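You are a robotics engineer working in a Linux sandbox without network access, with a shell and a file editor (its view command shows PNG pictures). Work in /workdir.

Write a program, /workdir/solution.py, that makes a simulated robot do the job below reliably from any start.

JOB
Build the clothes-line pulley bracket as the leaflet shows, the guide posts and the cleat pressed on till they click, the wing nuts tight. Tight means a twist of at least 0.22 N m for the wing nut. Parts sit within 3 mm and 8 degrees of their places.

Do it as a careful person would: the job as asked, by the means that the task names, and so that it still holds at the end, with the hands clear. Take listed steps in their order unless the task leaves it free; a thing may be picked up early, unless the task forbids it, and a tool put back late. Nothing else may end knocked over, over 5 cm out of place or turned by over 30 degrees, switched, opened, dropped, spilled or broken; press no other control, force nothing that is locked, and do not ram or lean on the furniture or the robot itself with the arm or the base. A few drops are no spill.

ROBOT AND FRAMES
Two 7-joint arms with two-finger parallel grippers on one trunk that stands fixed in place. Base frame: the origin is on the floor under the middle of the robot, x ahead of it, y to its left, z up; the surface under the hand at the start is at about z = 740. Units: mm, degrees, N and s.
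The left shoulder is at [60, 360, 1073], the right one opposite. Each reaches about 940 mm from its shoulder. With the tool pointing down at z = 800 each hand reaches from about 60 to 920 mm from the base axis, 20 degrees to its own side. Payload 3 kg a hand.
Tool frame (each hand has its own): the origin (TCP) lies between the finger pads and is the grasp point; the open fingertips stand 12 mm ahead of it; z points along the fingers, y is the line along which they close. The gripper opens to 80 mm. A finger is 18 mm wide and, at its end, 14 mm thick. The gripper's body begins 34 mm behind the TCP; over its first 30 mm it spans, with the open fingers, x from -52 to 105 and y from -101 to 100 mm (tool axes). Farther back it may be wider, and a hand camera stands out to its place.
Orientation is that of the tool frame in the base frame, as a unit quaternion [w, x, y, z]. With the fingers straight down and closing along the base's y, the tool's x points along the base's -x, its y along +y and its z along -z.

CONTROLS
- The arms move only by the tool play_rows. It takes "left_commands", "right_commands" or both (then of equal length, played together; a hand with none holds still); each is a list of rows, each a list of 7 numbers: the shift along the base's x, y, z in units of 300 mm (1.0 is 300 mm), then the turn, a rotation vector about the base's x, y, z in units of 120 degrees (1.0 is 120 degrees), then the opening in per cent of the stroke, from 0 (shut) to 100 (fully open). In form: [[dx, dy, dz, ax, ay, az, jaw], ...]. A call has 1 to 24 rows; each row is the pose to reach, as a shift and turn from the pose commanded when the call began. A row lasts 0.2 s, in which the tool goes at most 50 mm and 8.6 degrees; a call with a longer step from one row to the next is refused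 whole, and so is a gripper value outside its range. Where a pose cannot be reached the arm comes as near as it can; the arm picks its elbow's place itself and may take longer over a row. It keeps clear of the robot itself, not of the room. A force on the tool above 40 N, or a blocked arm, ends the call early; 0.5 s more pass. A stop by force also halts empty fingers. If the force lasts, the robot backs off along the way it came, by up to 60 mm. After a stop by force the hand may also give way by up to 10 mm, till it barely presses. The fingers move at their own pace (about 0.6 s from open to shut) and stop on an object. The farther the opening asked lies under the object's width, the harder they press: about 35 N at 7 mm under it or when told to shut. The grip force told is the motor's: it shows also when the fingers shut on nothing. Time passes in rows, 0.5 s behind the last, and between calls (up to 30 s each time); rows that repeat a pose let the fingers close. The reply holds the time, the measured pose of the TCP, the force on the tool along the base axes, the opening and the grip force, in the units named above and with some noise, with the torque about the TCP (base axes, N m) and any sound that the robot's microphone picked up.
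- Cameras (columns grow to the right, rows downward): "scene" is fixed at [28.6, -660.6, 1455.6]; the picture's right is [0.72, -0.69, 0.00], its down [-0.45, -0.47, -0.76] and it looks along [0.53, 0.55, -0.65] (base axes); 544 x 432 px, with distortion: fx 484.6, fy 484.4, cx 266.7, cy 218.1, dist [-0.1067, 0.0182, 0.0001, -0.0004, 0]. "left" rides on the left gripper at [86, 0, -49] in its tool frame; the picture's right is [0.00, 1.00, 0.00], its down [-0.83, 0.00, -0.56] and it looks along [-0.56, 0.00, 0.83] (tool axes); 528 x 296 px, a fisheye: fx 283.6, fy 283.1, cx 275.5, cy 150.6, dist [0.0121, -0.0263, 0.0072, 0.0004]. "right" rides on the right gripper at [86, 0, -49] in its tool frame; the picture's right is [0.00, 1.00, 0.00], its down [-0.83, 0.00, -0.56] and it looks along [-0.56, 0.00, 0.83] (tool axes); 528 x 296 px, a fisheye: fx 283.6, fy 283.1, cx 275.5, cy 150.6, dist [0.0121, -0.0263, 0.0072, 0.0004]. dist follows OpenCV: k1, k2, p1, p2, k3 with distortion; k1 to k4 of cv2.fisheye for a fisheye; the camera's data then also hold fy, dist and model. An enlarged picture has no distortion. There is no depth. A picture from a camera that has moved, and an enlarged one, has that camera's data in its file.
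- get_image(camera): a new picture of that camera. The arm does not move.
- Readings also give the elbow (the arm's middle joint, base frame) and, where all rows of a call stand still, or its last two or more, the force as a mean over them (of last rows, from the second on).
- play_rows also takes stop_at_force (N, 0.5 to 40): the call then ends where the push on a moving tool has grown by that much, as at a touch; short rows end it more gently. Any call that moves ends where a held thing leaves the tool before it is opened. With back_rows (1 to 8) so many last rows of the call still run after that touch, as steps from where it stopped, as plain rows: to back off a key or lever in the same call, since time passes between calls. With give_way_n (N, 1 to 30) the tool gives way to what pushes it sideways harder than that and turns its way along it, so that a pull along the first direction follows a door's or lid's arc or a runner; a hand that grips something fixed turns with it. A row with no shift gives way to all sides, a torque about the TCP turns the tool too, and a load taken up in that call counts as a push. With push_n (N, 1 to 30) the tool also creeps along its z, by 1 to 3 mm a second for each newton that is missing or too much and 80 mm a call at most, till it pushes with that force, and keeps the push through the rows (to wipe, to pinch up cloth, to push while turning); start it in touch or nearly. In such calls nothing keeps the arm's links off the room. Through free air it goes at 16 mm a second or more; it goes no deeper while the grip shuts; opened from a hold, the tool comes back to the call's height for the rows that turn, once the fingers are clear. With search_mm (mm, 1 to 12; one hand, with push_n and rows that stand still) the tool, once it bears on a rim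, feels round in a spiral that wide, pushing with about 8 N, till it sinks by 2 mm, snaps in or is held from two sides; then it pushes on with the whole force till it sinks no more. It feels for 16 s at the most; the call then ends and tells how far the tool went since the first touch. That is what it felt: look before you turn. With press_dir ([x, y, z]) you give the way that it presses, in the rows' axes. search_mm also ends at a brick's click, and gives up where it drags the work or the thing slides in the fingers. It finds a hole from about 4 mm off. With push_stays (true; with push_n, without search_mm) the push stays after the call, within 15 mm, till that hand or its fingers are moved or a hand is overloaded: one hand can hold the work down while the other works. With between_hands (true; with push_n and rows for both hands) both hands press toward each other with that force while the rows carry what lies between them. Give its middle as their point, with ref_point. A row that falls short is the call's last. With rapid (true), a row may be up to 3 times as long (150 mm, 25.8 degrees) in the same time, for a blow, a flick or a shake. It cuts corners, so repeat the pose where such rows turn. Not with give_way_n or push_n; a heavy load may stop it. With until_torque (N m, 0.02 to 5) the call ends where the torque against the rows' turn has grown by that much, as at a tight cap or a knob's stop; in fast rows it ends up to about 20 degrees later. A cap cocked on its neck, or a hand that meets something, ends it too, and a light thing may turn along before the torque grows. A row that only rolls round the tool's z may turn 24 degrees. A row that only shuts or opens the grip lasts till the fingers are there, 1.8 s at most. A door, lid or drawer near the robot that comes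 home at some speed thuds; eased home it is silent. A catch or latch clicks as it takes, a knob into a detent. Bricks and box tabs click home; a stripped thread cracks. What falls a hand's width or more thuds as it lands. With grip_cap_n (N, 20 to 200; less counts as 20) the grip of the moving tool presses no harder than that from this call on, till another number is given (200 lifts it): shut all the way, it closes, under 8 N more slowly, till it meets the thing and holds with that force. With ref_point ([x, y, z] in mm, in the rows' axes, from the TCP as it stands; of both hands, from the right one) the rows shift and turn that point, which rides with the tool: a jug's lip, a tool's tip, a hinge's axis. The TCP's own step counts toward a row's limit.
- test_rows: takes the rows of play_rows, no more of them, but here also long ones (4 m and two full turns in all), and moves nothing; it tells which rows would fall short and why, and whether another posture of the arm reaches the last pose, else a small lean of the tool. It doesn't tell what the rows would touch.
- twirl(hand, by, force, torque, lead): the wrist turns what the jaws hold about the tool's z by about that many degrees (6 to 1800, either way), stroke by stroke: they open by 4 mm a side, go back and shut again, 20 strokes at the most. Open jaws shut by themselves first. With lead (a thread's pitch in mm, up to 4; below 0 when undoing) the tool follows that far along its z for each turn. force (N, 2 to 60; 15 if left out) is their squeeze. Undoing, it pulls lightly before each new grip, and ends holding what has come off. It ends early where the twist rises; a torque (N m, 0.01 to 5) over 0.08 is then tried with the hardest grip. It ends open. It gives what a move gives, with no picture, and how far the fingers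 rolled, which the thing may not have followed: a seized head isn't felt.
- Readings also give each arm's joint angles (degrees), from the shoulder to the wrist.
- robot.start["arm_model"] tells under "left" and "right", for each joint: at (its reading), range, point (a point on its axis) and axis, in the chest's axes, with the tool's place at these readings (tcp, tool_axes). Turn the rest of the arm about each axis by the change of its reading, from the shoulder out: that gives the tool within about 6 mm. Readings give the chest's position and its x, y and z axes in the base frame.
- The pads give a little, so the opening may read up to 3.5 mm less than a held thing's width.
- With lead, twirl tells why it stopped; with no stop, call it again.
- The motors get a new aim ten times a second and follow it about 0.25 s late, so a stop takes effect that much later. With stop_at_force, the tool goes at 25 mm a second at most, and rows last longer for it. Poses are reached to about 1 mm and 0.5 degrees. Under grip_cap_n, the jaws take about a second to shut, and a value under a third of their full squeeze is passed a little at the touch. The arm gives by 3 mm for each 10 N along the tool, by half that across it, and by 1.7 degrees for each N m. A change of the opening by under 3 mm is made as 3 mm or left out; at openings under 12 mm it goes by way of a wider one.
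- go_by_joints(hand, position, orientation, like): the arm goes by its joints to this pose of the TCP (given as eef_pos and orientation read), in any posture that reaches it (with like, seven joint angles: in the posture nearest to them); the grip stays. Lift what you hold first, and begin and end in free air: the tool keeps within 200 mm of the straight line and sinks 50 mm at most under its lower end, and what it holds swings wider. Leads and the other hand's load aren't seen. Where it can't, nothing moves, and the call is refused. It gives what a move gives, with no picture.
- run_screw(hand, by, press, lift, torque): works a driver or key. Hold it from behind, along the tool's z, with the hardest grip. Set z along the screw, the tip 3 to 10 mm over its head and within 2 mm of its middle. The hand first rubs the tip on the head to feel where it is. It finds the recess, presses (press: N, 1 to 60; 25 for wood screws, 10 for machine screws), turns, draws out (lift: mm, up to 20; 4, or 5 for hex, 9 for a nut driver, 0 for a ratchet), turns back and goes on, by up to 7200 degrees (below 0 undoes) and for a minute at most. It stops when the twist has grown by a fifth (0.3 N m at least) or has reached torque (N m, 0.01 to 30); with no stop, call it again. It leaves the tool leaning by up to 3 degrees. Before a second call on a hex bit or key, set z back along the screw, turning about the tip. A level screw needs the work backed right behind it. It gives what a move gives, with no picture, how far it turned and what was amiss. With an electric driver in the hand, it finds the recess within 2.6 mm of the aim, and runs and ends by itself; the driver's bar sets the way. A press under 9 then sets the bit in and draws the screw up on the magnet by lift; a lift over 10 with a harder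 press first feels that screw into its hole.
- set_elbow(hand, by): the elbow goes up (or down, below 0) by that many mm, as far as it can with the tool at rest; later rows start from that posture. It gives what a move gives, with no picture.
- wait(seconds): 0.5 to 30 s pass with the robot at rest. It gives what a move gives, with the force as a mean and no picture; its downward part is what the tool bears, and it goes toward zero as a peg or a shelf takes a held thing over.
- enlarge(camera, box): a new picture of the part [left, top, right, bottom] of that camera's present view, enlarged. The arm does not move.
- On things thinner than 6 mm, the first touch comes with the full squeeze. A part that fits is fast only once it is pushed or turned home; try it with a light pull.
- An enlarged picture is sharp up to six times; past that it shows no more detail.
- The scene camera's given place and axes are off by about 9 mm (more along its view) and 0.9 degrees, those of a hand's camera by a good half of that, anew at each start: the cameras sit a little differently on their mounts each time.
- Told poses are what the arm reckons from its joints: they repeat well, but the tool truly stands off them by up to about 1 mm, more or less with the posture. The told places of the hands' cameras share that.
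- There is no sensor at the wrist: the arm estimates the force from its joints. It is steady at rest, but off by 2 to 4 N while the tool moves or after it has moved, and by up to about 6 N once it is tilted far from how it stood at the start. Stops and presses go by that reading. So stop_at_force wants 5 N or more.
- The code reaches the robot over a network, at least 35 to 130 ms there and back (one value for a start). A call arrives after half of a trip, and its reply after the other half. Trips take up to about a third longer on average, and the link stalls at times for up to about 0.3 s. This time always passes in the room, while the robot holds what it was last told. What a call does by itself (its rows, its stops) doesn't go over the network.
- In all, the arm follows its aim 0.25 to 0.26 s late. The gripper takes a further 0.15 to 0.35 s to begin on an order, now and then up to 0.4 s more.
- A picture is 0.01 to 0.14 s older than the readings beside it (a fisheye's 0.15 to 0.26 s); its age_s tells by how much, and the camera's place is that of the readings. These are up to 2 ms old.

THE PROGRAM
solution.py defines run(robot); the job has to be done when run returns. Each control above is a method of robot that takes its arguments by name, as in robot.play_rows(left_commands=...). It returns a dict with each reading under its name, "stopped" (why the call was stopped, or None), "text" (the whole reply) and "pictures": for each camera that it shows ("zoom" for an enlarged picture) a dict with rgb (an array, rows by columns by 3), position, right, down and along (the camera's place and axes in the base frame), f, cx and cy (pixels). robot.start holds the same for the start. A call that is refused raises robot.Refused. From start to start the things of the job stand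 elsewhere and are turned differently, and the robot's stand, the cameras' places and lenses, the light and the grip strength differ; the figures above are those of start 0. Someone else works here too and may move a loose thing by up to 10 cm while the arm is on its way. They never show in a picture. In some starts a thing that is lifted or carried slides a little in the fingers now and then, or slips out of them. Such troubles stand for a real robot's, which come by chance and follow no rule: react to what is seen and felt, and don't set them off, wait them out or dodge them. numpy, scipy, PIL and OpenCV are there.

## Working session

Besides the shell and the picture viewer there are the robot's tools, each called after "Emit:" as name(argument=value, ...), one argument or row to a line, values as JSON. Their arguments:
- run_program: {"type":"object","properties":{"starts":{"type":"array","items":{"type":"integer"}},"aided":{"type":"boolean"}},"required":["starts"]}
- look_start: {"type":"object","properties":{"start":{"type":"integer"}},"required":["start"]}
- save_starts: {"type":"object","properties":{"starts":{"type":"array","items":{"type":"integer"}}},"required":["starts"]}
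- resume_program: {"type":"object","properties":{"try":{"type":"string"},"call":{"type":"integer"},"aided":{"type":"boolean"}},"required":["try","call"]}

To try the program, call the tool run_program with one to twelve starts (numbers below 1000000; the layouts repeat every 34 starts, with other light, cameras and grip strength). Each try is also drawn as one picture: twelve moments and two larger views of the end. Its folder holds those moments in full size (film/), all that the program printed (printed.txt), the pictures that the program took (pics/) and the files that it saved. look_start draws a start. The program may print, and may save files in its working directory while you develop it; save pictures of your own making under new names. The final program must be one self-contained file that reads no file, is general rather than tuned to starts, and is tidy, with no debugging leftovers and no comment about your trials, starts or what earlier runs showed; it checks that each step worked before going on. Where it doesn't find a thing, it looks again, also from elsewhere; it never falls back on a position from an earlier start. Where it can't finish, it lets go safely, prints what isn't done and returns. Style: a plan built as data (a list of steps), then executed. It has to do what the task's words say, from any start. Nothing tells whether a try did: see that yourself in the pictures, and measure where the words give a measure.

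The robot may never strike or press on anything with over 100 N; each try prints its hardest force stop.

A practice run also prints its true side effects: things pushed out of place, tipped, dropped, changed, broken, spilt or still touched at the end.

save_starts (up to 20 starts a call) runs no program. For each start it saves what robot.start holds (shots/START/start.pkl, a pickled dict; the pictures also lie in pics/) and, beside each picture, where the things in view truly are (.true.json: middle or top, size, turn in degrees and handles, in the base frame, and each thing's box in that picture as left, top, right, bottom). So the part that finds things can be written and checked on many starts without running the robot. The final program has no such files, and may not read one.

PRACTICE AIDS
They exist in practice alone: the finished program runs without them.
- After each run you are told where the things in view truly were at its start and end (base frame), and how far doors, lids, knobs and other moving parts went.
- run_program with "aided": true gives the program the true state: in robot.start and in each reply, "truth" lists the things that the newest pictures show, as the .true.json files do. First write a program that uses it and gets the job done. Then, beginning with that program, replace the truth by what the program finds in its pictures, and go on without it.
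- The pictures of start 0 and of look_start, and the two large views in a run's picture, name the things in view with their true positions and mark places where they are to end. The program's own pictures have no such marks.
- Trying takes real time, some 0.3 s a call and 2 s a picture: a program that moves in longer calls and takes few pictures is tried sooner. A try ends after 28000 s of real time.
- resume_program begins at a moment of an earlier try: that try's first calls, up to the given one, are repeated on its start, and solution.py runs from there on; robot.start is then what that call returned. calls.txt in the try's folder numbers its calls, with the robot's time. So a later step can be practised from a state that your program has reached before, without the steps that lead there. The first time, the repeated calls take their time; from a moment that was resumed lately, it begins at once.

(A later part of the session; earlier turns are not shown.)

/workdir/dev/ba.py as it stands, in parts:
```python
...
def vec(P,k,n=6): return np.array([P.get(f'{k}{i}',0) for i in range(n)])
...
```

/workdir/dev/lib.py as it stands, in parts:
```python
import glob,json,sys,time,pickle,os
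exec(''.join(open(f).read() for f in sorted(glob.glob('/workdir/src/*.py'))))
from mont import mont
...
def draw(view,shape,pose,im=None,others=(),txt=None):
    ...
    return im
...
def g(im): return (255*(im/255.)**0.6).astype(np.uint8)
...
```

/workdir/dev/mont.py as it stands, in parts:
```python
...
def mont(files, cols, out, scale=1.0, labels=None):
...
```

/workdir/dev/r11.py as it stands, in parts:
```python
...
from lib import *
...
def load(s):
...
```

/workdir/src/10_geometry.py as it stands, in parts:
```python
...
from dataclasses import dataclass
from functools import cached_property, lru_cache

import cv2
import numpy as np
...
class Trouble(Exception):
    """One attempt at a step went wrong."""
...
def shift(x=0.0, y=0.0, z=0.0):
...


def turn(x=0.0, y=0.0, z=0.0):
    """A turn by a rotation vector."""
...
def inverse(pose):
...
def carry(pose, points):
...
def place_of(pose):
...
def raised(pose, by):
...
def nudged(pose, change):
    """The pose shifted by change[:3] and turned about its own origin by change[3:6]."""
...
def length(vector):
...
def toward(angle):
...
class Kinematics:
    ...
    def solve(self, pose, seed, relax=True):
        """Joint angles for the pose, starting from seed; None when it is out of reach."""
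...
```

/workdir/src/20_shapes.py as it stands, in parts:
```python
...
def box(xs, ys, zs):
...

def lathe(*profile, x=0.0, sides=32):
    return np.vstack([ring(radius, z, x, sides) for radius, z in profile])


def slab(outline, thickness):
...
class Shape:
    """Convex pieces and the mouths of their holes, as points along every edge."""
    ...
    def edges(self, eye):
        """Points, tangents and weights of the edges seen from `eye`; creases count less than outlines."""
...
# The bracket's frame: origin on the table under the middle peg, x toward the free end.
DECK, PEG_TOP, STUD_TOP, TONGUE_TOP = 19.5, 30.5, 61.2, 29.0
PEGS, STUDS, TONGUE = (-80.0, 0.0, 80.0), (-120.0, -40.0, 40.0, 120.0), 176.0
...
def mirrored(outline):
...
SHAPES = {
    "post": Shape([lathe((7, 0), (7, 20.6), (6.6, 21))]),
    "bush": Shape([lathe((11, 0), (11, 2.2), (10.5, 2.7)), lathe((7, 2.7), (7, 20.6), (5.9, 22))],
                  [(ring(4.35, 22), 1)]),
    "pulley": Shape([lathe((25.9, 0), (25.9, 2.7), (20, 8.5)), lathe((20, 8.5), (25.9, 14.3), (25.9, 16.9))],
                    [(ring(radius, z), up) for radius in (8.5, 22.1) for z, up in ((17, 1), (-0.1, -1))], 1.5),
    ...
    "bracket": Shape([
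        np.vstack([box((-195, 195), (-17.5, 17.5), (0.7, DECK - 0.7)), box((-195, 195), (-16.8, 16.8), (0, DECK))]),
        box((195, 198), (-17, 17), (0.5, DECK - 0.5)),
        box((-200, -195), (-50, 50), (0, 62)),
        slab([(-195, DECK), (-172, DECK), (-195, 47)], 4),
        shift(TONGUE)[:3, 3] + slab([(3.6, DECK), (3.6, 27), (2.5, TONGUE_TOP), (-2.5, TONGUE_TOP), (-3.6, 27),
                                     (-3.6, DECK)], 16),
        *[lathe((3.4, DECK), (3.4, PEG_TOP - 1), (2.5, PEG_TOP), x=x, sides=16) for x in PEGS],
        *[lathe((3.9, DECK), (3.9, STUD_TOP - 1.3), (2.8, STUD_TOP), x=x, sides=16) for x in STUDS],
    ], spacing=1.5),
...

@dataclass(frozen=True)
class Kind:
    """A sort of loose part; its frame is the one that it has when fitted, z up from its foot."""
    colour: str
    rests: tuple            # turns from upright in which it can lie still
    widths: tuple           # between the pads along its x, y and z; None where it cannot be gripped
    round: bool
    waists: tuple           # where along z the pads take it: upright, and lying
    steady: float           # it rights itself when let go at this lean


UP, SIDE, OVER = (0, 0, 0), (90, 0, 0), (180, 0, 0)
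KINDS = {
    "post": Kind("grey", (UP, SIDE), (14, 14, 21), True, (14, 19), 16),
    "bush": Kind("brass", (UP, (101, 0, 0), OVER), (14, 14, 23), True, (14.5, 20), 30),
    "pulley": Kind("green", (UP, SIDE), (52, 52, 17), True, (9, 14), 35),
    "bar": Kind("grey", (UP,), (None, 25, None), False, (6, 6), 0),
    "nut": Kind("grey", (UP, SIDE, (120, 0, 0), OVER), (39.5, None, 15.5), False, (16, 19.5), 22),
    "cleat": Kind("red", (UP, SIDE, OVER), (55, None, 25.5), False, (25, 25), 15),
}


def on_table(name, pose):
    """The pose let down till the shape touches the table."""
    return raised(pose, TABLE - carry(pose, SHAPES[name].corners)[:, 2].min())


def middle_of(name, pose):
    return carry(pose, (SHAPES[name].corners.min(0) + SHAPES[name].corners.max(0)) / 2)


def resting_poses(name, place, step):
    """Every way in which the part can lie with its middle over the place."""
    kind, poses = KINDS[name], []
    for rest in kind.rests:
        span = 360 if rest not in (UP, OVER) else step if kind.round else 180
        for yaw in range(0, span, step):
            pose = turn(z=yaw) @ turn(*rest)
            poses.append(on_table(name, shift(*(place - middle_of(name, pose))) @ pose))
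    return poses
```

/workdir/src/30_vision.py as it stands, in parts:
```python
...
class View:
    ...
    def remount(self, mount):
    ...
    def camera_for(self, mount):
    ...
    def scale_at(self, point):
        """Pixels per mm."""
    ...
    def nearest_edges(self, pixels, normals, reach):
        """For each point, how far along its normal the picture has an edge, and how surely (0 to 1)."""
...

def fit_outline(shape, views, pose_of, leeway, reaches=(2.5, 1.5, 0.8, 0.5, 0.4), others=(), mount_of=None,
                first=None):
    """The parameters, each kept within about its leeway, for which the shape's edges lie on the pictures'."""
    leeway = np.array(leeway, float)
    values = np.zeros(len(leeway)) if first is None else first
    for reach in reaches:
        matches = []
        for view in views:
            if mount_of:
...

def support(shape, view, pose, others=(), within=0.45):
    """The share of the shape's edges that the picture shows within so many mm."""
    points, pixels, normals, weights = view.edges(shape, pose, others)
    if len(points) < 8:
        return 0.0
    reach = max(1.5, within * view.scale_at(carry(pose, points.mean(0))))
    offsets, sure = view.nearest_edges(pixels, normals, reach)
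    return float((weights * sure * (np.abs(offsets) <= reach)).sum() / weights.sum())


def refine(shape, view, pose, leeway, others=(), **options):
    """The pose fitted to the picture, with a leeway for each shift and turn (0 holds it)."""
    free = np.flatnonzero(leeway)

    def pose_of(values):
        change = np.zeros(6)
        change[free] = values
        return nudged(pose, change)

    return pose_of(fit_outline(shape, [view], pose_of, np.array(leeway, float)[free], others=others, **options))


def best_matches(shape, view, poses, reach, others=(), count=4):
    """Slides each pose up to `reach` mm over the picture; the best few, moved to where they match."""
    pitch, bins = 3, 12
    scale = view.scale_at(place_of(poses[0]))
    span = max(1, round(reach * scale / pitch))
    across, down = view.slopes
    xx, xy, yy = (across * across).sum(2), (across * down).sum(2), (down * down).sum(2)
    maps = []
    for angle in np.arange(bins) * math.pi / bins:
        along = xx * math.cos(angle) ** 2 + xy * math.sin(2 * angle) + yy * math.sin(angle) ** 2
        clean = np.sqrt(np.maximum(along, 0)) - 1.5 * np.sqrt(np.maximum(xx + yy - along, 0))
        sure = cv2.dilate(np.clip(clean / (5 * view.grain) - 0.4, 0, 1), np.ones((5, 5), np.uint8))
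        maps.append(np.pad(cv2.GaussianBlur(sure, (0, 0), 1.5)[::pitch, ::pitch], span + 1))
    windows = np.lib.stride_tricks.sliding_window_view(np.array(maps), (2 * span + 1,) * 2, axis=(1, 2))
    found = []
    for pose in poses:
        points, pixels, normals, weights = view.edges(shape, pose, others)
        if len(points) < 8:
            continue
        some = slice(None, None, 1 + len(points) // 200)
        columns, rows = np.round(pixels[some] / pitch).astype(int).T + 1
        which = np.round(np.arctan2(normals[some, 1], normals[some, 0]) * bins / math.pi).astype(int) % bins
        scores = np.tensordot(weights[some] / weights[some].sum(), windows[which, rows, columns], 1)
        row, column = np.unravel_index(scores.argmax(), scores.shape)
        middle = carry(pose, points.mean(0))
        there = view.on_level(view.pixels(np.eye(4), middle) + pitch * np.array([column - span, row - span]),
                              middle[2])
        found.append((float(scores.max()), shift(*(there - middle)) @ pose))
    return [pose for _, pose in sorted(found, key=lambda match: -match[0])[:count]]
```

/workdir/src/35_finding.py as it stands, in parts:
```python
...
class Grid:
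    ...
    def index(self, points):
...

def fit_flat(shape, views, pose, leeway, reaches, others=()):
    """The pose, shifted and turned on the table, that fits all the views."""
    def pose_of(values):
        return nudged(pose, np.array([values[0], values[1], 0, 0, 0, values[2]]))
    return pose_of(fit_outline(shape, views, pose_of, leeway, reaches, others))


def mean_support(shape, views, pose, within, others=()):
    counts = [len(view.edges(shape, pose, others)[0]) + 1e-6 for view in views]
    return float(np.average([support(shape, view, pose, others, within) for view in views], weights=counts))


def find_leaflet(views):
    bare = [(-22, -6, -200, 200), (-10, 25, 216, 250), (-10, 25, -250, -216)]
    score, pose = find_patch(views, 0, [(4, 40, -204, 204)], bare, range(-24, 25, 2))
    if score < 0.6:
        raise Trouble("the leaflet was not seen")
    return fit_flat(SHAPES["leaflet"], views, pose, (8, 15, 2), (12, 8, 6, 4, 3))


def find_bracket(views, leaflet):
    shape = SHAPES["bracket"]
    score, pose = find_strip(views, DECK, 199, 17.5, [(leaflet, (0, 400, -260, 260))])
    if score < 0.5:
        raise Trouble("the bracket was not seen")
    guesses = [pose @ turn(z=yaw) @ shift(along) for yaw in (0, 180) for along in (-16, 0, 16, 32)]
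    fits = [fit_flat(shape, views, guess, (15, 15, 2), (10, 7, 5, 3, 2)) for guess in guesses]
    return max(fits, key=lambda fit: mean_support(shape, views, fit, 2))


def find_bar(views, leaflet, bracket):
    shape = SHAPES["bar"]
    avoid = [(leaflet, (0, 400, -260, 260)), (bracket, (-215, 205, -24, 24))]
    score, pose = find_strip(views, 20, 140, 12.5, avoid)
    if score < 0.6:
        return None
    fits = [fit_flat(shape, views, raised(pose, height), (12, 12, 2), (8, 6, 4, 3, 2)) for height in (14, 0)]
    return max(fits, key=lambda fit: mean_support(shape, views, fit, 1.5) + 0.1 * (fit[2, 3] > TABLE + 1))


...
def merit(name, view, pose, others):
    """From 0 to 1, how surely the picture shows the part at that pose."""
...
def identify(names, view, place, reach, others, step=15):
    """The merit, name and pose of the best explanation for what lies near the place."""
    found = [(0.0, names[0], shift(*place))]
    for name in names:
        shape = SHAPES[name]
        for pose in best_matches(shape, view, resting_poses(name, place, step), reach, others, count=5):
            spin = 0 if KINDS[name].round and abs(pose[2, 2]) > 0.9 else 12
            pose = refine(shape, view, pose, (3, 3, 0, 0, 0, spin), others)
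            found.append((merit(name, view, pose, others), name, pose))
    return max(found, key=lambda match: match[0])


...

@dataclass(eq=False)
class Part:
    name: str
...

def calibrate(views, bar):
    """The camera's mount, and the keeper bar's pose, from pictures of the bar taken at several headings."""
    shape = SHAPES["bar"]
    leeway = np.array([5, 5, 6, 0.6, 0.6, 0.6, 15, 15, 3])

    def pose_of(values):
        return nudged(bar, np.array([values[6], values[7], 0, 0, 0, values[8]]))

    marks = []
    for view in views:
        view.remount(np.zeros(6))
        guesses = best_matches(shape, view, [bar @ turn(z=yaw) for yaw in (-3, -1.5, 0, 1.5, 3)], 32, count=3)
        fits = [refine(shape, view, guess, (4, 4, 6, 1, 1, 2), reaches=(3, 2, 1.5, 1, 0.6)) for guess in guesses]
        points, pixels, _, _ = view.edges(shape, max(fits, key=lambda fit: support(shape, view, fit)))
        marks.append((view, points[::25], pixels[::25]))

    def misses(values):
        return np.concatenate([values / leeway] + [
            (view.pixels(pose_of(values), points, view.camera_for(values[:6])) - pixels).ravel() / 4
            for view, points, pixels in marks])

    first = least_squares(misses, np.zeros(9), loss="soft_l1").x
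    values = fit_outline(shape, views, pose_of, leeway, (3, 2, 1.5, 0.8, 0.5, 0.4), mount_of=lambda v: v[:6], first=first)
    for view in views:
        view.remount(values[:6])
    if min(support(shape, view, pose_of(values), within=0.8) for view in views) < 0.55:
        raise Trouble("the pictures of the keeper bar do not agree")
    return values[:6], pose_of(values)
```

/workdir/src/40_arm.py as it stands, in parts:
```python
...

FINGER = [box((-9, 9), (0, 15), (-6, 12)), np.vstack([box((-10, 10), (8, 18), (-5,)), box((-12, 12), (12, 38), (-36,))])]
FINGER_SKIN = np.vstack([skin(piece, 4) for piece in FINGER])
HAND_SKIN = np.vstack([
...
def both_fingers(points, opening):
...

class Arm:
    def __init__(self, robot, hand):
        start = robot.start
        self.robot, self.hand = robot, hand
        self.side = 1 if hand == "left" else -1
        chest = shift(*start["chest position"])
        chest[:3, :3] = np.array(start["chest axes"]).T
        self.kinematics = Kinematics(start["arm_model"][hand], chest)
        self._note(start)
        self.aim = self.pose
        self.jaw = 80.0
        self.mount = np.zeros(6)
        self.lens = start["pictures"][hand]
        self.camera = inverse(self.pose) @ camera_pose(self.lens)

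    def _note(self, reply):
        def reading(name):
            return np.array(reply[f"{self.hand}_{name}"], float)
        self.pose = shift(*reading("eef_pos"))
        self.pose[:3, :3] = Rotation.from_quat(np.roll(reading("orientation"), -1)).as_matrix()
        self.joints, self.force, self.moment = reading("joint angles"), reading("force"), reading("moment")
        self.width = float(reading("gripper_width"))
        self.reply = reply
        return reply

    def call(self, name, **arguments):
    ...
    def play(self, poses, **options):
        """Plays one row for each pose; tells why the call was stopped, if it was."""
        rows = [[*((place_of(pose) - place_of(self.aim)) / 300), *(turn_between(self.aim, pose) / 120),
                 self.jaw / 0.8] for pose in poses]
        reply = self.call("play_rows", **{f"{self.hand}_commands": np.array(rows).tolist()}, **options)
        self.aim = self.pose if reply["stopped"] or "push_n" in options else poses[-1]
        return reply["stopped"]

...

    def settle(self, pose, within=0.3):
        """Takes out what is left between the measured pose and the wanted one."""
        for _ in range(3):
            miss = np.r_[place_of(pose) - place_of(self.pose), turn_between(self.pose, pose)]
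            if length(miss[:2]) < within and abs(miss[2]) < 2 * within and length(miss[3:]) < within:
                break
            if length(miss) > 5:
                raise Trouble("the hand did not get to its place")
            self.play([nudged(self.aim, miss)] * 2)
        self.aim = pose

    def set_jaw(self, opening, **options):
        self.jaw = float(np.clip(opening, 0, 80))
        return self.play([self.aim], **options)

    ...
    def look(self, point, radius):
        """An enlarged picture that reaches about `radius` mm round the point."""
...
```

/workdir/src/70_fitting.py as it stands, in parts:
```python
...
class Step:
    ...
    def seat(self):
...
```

```bash
cd /workdir && python3 - <<'E'
import re
def sub(f,a,b):
    s=open(f).read(); assert s.count(a)==1,(f,a,s.count(a)); open(f,'w').write(s.replace(a,b))
def between(f,a,b,new):
    s=open(f).read(); i=s.index(a); j=s.index(b,i) if b else len(s); open(f,'w').write(s[:i]+new+s[j:])
f='src/20_shapes.py'
sub(f,"19.5, 30.5, 61.2, 29.0","19.5, 30.5, 60.8, 29.0")
sub(f,"        np.vstack([box((-195, 195), (-17.5, 17.5), (0.7, DECK - 0.7)), box((-195, 195), (-16.8, 16.8), (0, DECK))]),\n",
"        np.vstack([box((-195, 195), (-16 - out, 16 + out), (1.6 - up, DECK - 1.7 + up)) for out, up in arc(1.6)]),\n")
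sub(f,"slab([(3.6, DECK), (3.6, 27), (2.5, TONGUE_TOP), (-2.5, TONGUE_TOP), (-3.6, 27),\n                                     (-3.6, DECK)], 16),","slab(TONGUE_SIDE + mirrored(TONGUE_SIDE), 16),")
sub(f,"HORN = ","TONGUE_SIDE = [(3.5, DECK), (3.5, TONGUE_TOP - 2), (2.4, TONGUE_TOP)]\nHORN = ")
sub(f,"lathe((3.4, DECK), (3.4, PEG_TOP - 1), (2.5, PEG_TOP)","lathe((3.5, DECK), (3.5, PEG_TOP - 1), (2.45, PEG_TOP)")
sub(f,"lathe((3.9, DECK), (3.9, STUD_TOP - 1.3), (2.8, STUD_TOP)","lathe((3.95, DECK), (3.95, STUD_TOP - 1.45), (3, STUD_TOP)")
sub(f,"def lathe(","""def arc(radius):
    return [radius * toward(angle)[:2] for angle in np.linspace(0, 90, 5)]


def lathe(""")
f='src/30_vision.py'
between(f,"def fit_outline(","def support(",'''@dataclass
class Sight:
    """A shape in a picture; pose_of gives its pose from the parameters of a fit."""
    view: View
    shape: Shape
    pose_of: Callable
    others: tuple = ()
    weight: float = 1.0


def fit_outline(sights, leeway, reaches=(2.5, 1.5, 0.8, 0.5, 0.4), mount_of=None, first=None):
    """The parameters, each kept within about its leeway, for which the shapes' edges lie on the pictures'."""
    leeway = np.array(leeway, float)
    values = np.zeros(len(leeway)) if first is None else first
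    for reach in reaches:
        matches, weights = [], []
        for sight in sights:
            view, pose = sight.view, sight.pose_of(values)
            if mount_of:
                view.remount(mount_of(values))
            points, pixels, normals, shares = view.edges(sight.shape, pose, sight.others)
            if len(points) < 8:
                continue
            scale = view.scale_at(carry(pose, points.mean(0)))
            offsets, sure = view.nearest_edges(pixels, normals, max(2.0, reach * scale))
            matches.append((view, sight.pose_of, points, normals / scale, pixels + offsets[:, None] * normals))
            weights += list(sight.weight * shares * sure)
        if not matches:
            break

        def misses(trial):
            return np.concatenate([
                ((view.pixels(pose_of(trial), points, mount_of and view.camera_for(mount_of(trial))) - goal)
                 * normals).sum(1) for view, pose_of, points, normals, goal in matches])

        base, start = misses(values), values.copy()
        slopes = np.array([(misses(values + step) - base) / 1e-3 for step in 1e-3 * np.eye(len(values))]).T
        for width in (1.0, 0.5, 0.3, 0.3):
            trust = weights / (1 + ((base + slopes @ (values - start)) / (width * reach)) ** 2) / 0.3 ** 2
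            normal = slopes.T @ (slopes * trust[:, None]) + np.diag(leeway ** -2)
            values = np.linalg.solve(normal, slopes.T @ (trust * (slopes @ start - base)))
    return values


''')
between(f,"def refine(","def best_matches(",'''def refine(shape, views, pose, leeway, others=(), frame=np.eye(4), **options):
    """The pose fitted to the pictures, with a leeway (0 holds it) for each shift and turn along the frame's axes."""
    free, local = np.flatnonzero(leeway), inverse(frame) @ pose

    def pose_of(values):
        change = np.zeros(6)
        change[free] = values
        return frame @ nudged(local, change)

    sights = [Sight(view, shape, pose_of, others) for view in views]
    return pose_of(fit_outline(sights, np.array(leeway, float)[free], **options))


''')
sub('src/10_geometry.py',"from functools import cached_property, lru_cache\n","from functools import cached_property, lru_cache\nfrom typing import Callable\n")
f='src/35_finding.py'
between(f,"def fit_flat(","def mean_support(","")
sub(f,'fit_flat(SHAPES["leaflet"], views, pose, (8, 15, 2), (12, 8, 6, 4, 3))','refine(SHAPES["leaflet"], views, pose, (8, 15, 0, 0, 0, 2), reaches=(12, 8, 6, 4, 3))')
sub(f,'fit_flat(shape, views, guess, (15, 15, 2), (10, 7, 5, 3, 2))','refine(shape, views, guess, (15, 15, 0, 0, 0, 2), reaches=(10, 7, 5, 3, 2))')
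sub(f,'''[fit_flat(shape, views, raised(pose, height), (12, 12, 2), (8, 6, 4, 3, 2)) for height in (14, 0)]''','''[refine(shape, views, raised(pose, height), (12, 12, 0, 0, 0, 2), reaches=(8, 6, 4, 3, 2))
            for height in (14, 0)]''')
sub(f,"refine(shape, view, pose, (3, 3, 0, 0, 0, spin), others)","refine(shape, [view], pose, (3, 3, 0, 0, 0, spin), others)")
between(f,"def calibrate(",None,'''def calibrate(pads, views=(), bar=np.eye(4)):
    """The camera's mount from sights of its hand's pads and, if given, pictures of the keeper bar."""
    leeway = np.array([5, 5, 5, 0.5, 0.5, 0.5, 15, 15, 3, 0.01, 0.01, 3])
    sights = pads + [Sight(view, SHAPES["bar"], lambda values: nudged(bar, values[6:]), weight=0.1) for view in views]
    marks = []
    for sight in sights:
        view, shape, pose = sight.view, sight.shape, sight.pose_of(np.zeros(12))
        ray = (place_of(pose) - place_of(view.camera)) / length(place_of(pose) - place_of(view.camera))
        guesses = ([shift(*(depth * ray)) @ pose for depth in range(-16, 17, 2)] if sight in pads else
                   [raised(pose, up) @ turn(z=yaw) for up in (-7, 0, 7) for yaw in (-3, -1.5, 0, 1.5, 3)])
        fits = [refine(shape, [view], guess, (4, 4, 4, 0.7, 0.7, 1.5), reaches=(2.5, 1.5, 1, 0.6, 0.4))
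                for guess in best_matches(shape, view, guesses, 24, count=5)]
        points, pixels, _, _ = view.edges(shape, max(fits, key=lambda fit: support(shape, view, fit)))
        marks.append((sight, points[::20], pixels[::20]))

    def misses(values):
        return np.concatenate([values / leeway] + [
            (sight.view.pixels(sight.pose_of(values), points, sight.view.camera_for(values[:6])) - pixels).ravel() / 3
            for sight, points, pixels in marks])

    first = least_squares(misses, np.zeros(12), loss="soft_l1").x
    values = fit_outline(sights, leeway, (2, 1.5, 1, 0.6, 0.4, 0.3), lambda values: values[:6], first)
    if min(support(sight.shape, sight.view, sight.pose_of(values), within=0.6) for sight in sights) < 0.55:
        raise Trouble("the pictures for setting up the camera do not agree")
    return values[:6]
''')
sub('src/30_vision.py','@dataclass\nclass Sight','@dataclass(eq=False)\nclass Sight')
f='src/40_arm.py'
between(f,"FINGER = [","FINGER_SKIN",'''PAD = np.vstack([box((-8.72, 8.72), (0, 9.46), (-5.49,)),
                 *(box((-4.31 - out, 4.31 + out), (0, 9.46), (7.59 + up,)) for out, up in arc(4.41))])
STEM = np.vstack([box((-9, 9), (8, 17), (-5.5,)), box((-12, 12), (12, 38), (-36,))])
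FINGER = [box((-9, 9), (0, 14), (-6, 12)), STEM]
''')
E
cat > dev/c2.py <<'E'
from r11 import *
from ba import vec
Q=pickle.load(open('Q11.pkl','rb'))
def padsight(v):
    v.fingers=(Shape(both_fingers(STEM,v.width),spacing=50),v.tool)
    return Sight(v,Shape(both_fingers(PAD,v.width),spacing=.5),lambda x:v.tool)
for s in (0,2,3,12,15):
    bar,brk,o=load(s)
    for h in o:
        ref=vec(Q,f'{s}{h}m'); t=time.time()
        P=[padsight(v) for v in o[h]['fing']]
        m=calibrate(P[::2])
        for v in o[h]['bar']: v.remount(m)
        m2=calibrate(P[::2],o[h]['bar'],bar)
        print(s,h,m-ref,m2-ref,round(time.time()-t,1))
E
cd dev && python3 c2.py
```

```text
0 left [-0.62 -0.38  0.09 -0.23  0.33 -0.09] [ 0.39  0.07 -0.06  0.04 -0.21  0.01] 1.5
0 right [-0.23 -0.17 -0.02 -0.09  0.11 -0.05] [-0.   -0.13  0.01 -0.07 -0.04 -0.09] 1.4Traceback (most recent call last):
  File "/workdir/dev/c2.py", line 14, in <module>
    m2=calibrate(P[::2],o[h]['bar'],bar)
  File "<string>", line 727, in calibrate
lib.Trouble: the pictures for setting up the camera do not agree
```

```bash
cd /workdir/dev && cat > c3.py <<'E'
from r11 import *
from ba import vec
Q=pickle.load(open('Q11.pkl','rb'))
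bar,brk,o=load(2); h='left'; ref=vec(Q,'2leftm'); ims=[]
for v in o[h]['bar']:
    v.remount(ref); b=refine(SHAPES['bar'],[v],best_matches(SHAPES['bar'],v,[bar],24,count=1)[0],(4,4,1,0,0,2)); print(place_of(b)-place_of(bar),support(SHAPES['bar'],v,b,within=.6))
    ims.append(draw(v,SHAPES['bar'],b,g(v.rgb[:,:,::-1])))
mont(ims,5,'/workdir/a.png',.7)
E
python3 c3.py
```

```text
[-2.02  1.24 -0.86] 0.9409134800162687
[-1.42  1.87 -0.9 ] 1.0
[-1.07  1.84 -0.31] 0.9925507241264976
[-1.25  0.9  -0.42] 0.9866346925268633
[-2.02 -0.15  0.98] 0.9314282588275833
```

View /workdir/a.png

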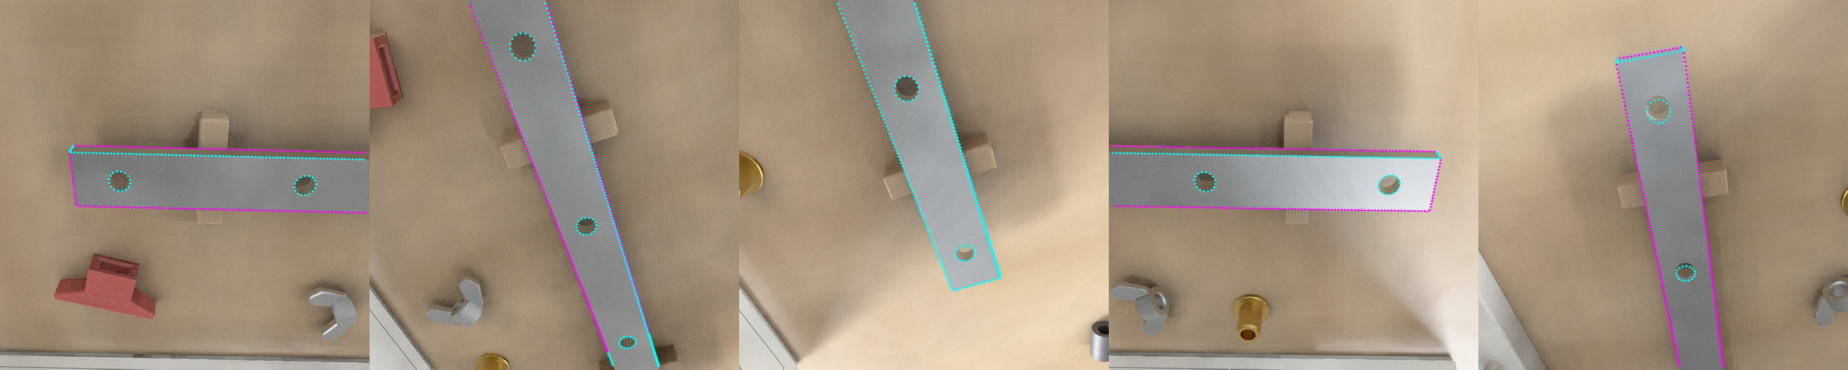

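```bash
cd /workdir/dev && cat > c2.py <<'E'
from r11 import *
from ba import vec
Q=pickle.load(open('Q11.pkl','rb'))
def padsight(v):
    v.fingers=(Shape(both_fingers(STEM,v.width),spacing=50),v.tool)
    return Sight(v,Shape(both_fingers(PAD,v.width),spacing=.5),lambda x:v.tool)
E=[];SP=[]
for s in (0,2,3,12,15):
    bar,brk,o=load(s)
    for h in o:
        ref=vec(Q,f'{s}{h}m'); t=time.time()
        P=[padsight(v) for v in o[h]['fing']]
        m=calibrate(P); E.append(m-ref); sp=[]
        for mm in (ref,m):
            vs=o[h]['brk']+o[h]['low']
            for v in vs: v.remount(mm)
            sh=SHAPES['bracket']; b=best_matches(sh,vs[0],[brk@turn(z=a) for a in(-2,0,2)],25,count=1)[0]; b=refine(sh,vs,b,(4,4,0,0,0,2))
            x=40*np.sign(b[1,0])*(1 if h=='left' else -1)
            pts=np.array([carry(refine(sh,[v],b,(3,3,.7,.1,.1,1.5)),(x,0,61)) for v in vs])
            sp+=[length(pts[:3,:2].std(0)),length(pts[3:,:2].std(0)),np.linalg.norm((pts[3:]-pts[:3])[:,:2],axis=1).mean()]
        print(s,h,m-ref,np.array(sp)); SP.append(sp)
print(np.mean(E,0),np.std(E,0),np.mean(SP,0))
E
python3 c2.py
```

```text
0 left [-0.59 -0.33  0.1  -0.21  0.32 -0.08] [0.4  0.66 0.68 0.81 0.93 0.51]
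0 right [-0.2  -0.05 -0.01 -0.02  0.1  -0.04] [0.49 0.43 0.54 0.52 0.49 0.55]
2 left [-0.   -0.    0.   -0.01 -0.02 -0.04] [0.43 0.64 0.43 0.44 0.68 0.4 ]
2 right [ 0.07 -0.23  0.11 -0.14 -0.03  0.02] [0.27 0.17 0.51 0.13 0.24 0.44]
3 left [-0.13  0.37 -0.19  0.24  0.08 -0.01] [0.29 0.25 0.33 0.64 0.39 0.39]
3 right [-0.23  0.21 -0.11  0.13  0.13 -0.01] [0.36 0.39 0.36 0.54 0.48 0.47]
12 left [-0.14  0.05 -0.03  0.04  0.09 -0.  ] [0.87 0.52 0.72 1.02 0.58 0.73]
12 right [-0.39  0.19 -0.09  0.11  0.19 -0.07] [1.02 0.33 0.78 1.12 0.44 0.73]
15 left [ 0.12  0.51 -0.26  0.33 -0.07  0.01] [0.27 0.44 0.51 0.63 0.58 0.53]
15 right [-0.05  0.53 -0.31  0.37  0.03 -0.01] [0.37 0.24 0.39 0.93 0.48 0.51]
[-0.15  0.13 -0.08  0.08  0.08 -0.02] [0.2  0.28 0.13 0.18 0.11 0.03] [0.48 0.41 0.53 0.68 0.53 0.53]
```

```bash
cd /workdir && cat > dev/ed.py <<'E'
def sub(f,a,b):
    f='/workdir/src/'+f; s=open(f).read(); assert s.count(a)==1,(f,a,s.count(a)); open(f,'w').write(s.replace(a,b))
def between(f,a,b,new):
    f='/workdir/src/'+f; s=open(f).read(); i=s.index(a); j=s.index(b,i) if b else len(s); open(f,'w').write(s[:i]+new+s[j:])
E
cd dev && python3 - <<'E'
from ed import *
between('35_finding.py',"def calibrate(",None,'''def camera_mount(sights):
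    """How a hand's camera really sits, from sights of that hand's pads at several openings."""
    leeway, marks = np.array([5, 5, 5, 0.4, 0.4, 0.4]), []
    for sight in sights:
        view, shape, pose = sight.view, sight.shape, sight.pose_of(None)
        ray = place_of(pose) - place_of(view.camera)
        guesses = [shift(*(share * ray)) @ pose for share in np.linspace(-0.18, 0.18, 19)]
        fits = [refine(shape, [view], guess, (4, 4, 4, 0.7, 0.7, 0.7), reaches=(2.5, 1.5, 1, 0.6, 0.4))
                for guess in best_matches(shape, view, guesses, 24, count=5)]
        points, pixels, _, _ = view.edges(shape, max(fits, key=lambda fit: support(shape, view, fit)))
        marks.append((view, pose, points[::20], pixels[::20]))

    def misses(mount):
        return np.concatenate([mount / leeway] + [(view.pixels(pose, points, view.camera_for(mount)) - pixels).ravel()
                                                  for view, pose, points, pixels in marks])

    first = least_squares(misses, np.zeros(6), loss="soft_l1").x
    mount = fit_outline(sights, leeway, (1.5, 1, 0.6, 0.4, 0.3, 0.3), lambda values: values, first)
    if min(support(sight.shape, sight.view, sight.pose_of(None)) for sight in sights) < 0.6:
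        raise Trouble("a camera did not see its own fingers well")
    return mount


def seated(name, view, seat, highest, others):
    """The merit and the pose of the best match for the part anywhere on the axis of its seat."""
    yaws = range(0, 180, 10) if name == "nut" else [0]
    poses = [seat @ shift(z=z) @ turn(z=yaw) for z in np.arange(-1, highest + 0.1, 1.0) for yaw in yaws]
    shape, leeway = SHAPES[name], (0.4, 0.4, 1.5, 0, 0, 0 if KINDS[name].round else 1 if name == "bar" else 6)
    poses.sort(key=lambda pose: -support(shape, view, pose, others, within=0.8))
    fits = [refine(shape, [view], pose, leeway, others, reaches=(1.2, 0.8, 0.5, 0.4)) for pose in poses[:3]]
    return max(((merit(name, view, pose, others), pose) for pose in fits), key=lambda match: match[0])
''')
f='40_arm.py'
between(f,"    def settle(","    def set_jaw(","")
sub(f,'''        self.reply = reply
        return reply
''','''        self.heard += [line for line in reply["text"].splitlines() if line.startswith("heard")]
        return reply
''')
sub(f,"        self._note(start)\n","        self.heard = []\n        self._note(start)\n")
sub(f,'''        self.aim = self.pose if reply["stopped"] or "push_n" in options else poses[-1]
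''','''        self.aim = self.pose if reply["stopped"] else poses[-1]
        if "push_n" in options:
            self.aim = raised(self.pose, -max(0.0, self.force[2]) / STIFFNESS)
''')
sub(f,"class Arm:\n","STIFFNESS = 2.6         # N for each mm that the hand is told to go past what it meets\n\n\nclass Arm:\n")
open('/workdir/src/'+f,'a').write('''
    def calibrate(self):
        """Learns how the camera sits, by looking at the pads."""
        sights = []
        for opening in (12, 44, 80):
            self.set_jaw(opening)
            view = self.look(carry(self.pose, (0, 0, 3)), opening / 2 + 27)
            view.fingers = Shape(both_fingers(STEM, self.width), spacing=50), self.pose
            pads = Shape(both_fingers(PAD, self.width), spacing=0.5)
            sights.append(Sight(view, pads, lambda _, pose=self.pose: pose))
        self.mount = camera_mount(sights)
''')
E
grep -n "heard" /workdir/runs/009_start3/log.txt | sed 's/.*g=//' | head; python3 - <<'E'
import pickle
d=pickle.load(open('/workdir/shots/0/start.pkl','rb')); print(d.keys()); print(d['text'][:1500])
E
```

```text
dict_keys(['stopped', 'text', 'time', 'left_eef_pos', 'left_orientation', 'left_force', 'left_moment', 'left_gripper_width', 'left_grip_force', 'left_joint angles', 'left_elbow', 'right_eef_pos', 'right_orientation', 'right_force', 'right_moment', 'right_gripper_width', 'right_grip_force', 'right_joint angles', 'right_elbow', 'chest position', 'chest axes', 'pictures', 'arm_model'])
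time: 0.0
left_eef_pos: [507.0, 140.2, 1074.4]
left_orientation: [0.0, 0.0, 1.0, 0.001]
left_force: [0.0, 0.0, 0.0]
left_moment: [0.0, 0.0, 0.0]
left_gripper_width: 80.1
left_grip_force: 0.0
left_joint angles: [21.0, -8.5, 5.0, 127.8, 0.7, 60.7, 25.6]
left_elbow: [90.0, 341.0, 1397.9]
right_eef_pos: [572.8, -292.2, 1072.5]
right_orientation: [0.0, 0.0, 1.0, 0.0]
right_force: [0.0, 0.0, 0.0]
right_moment: [0.0, 0.0, 0.0]
right_gripper_width: 80.1
right_grip_force: 0.0
right_joint angles: [5.1, -5.1, 2.4, 124.3, 0.2, 60.8, 7.3]
right_elbow: [114.1, -351.8, 1395.1]
chest position: [0.0, 0.1, 1073.2]
chest axes: [[1.0, 0.0, 0.0], [0.0, 1.0, 0.0], [0.0, 0.0, 1.0]]
```

```bash
cd /workdir; grep -rh "heard" runs/*/log.txt runs/*/calls.txt runs/*/printed.txt 2>/dev/null | sed 's/.*\(.\{60\}heard.\{0,80\}\).*/\1/' | sort | uniq | head -8; grep -B6 -A4 "snap" runs/010*/log.txt | sed -e 's/left joints allow.*\]//; s/right joints allow.*\]//' | cut -c1-170 | head -30
```

```text
 joints allow a turn about the tool's z of: [250.0, -120.0] heard: thud
8, 60.3, 776.6] F=[-7.4, -7.3, 29.7] M=-0.18 w=13.0 g=47.1  heard: snap
   #1 125.8 r play10 {'push_n': 30} p=[480.8, 60.3, 776.6] F=[-7.4, -7.3, 29.7] M=-0.18 w=13.0 g=47.1  heard: snap
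   #2 127.0 r play3  p=[480.8, 60.3, 776.4] F=[-7.5, -7.3, 29.6] M=-0.16 w=13.0 g=47.3  
   #3 129.3 r play1  p=[480.4, 60.0, 776.4] F=[0.4, 0.3, 1.2] M=-0.05 w=29.9 g=0.0  
   #4 130.1 r play1  p=[480.2, 59.0, 783.4] F=[0.1, 0.5, -0.1] M=-0.03 w=29.9 g=0.0  
   #5 131.3 r play1  p=[480.0, 59.1, 783.4] F=[-0.2, 0.9, 0.2] M=-0.01 w=12.7 g=46.6  
```

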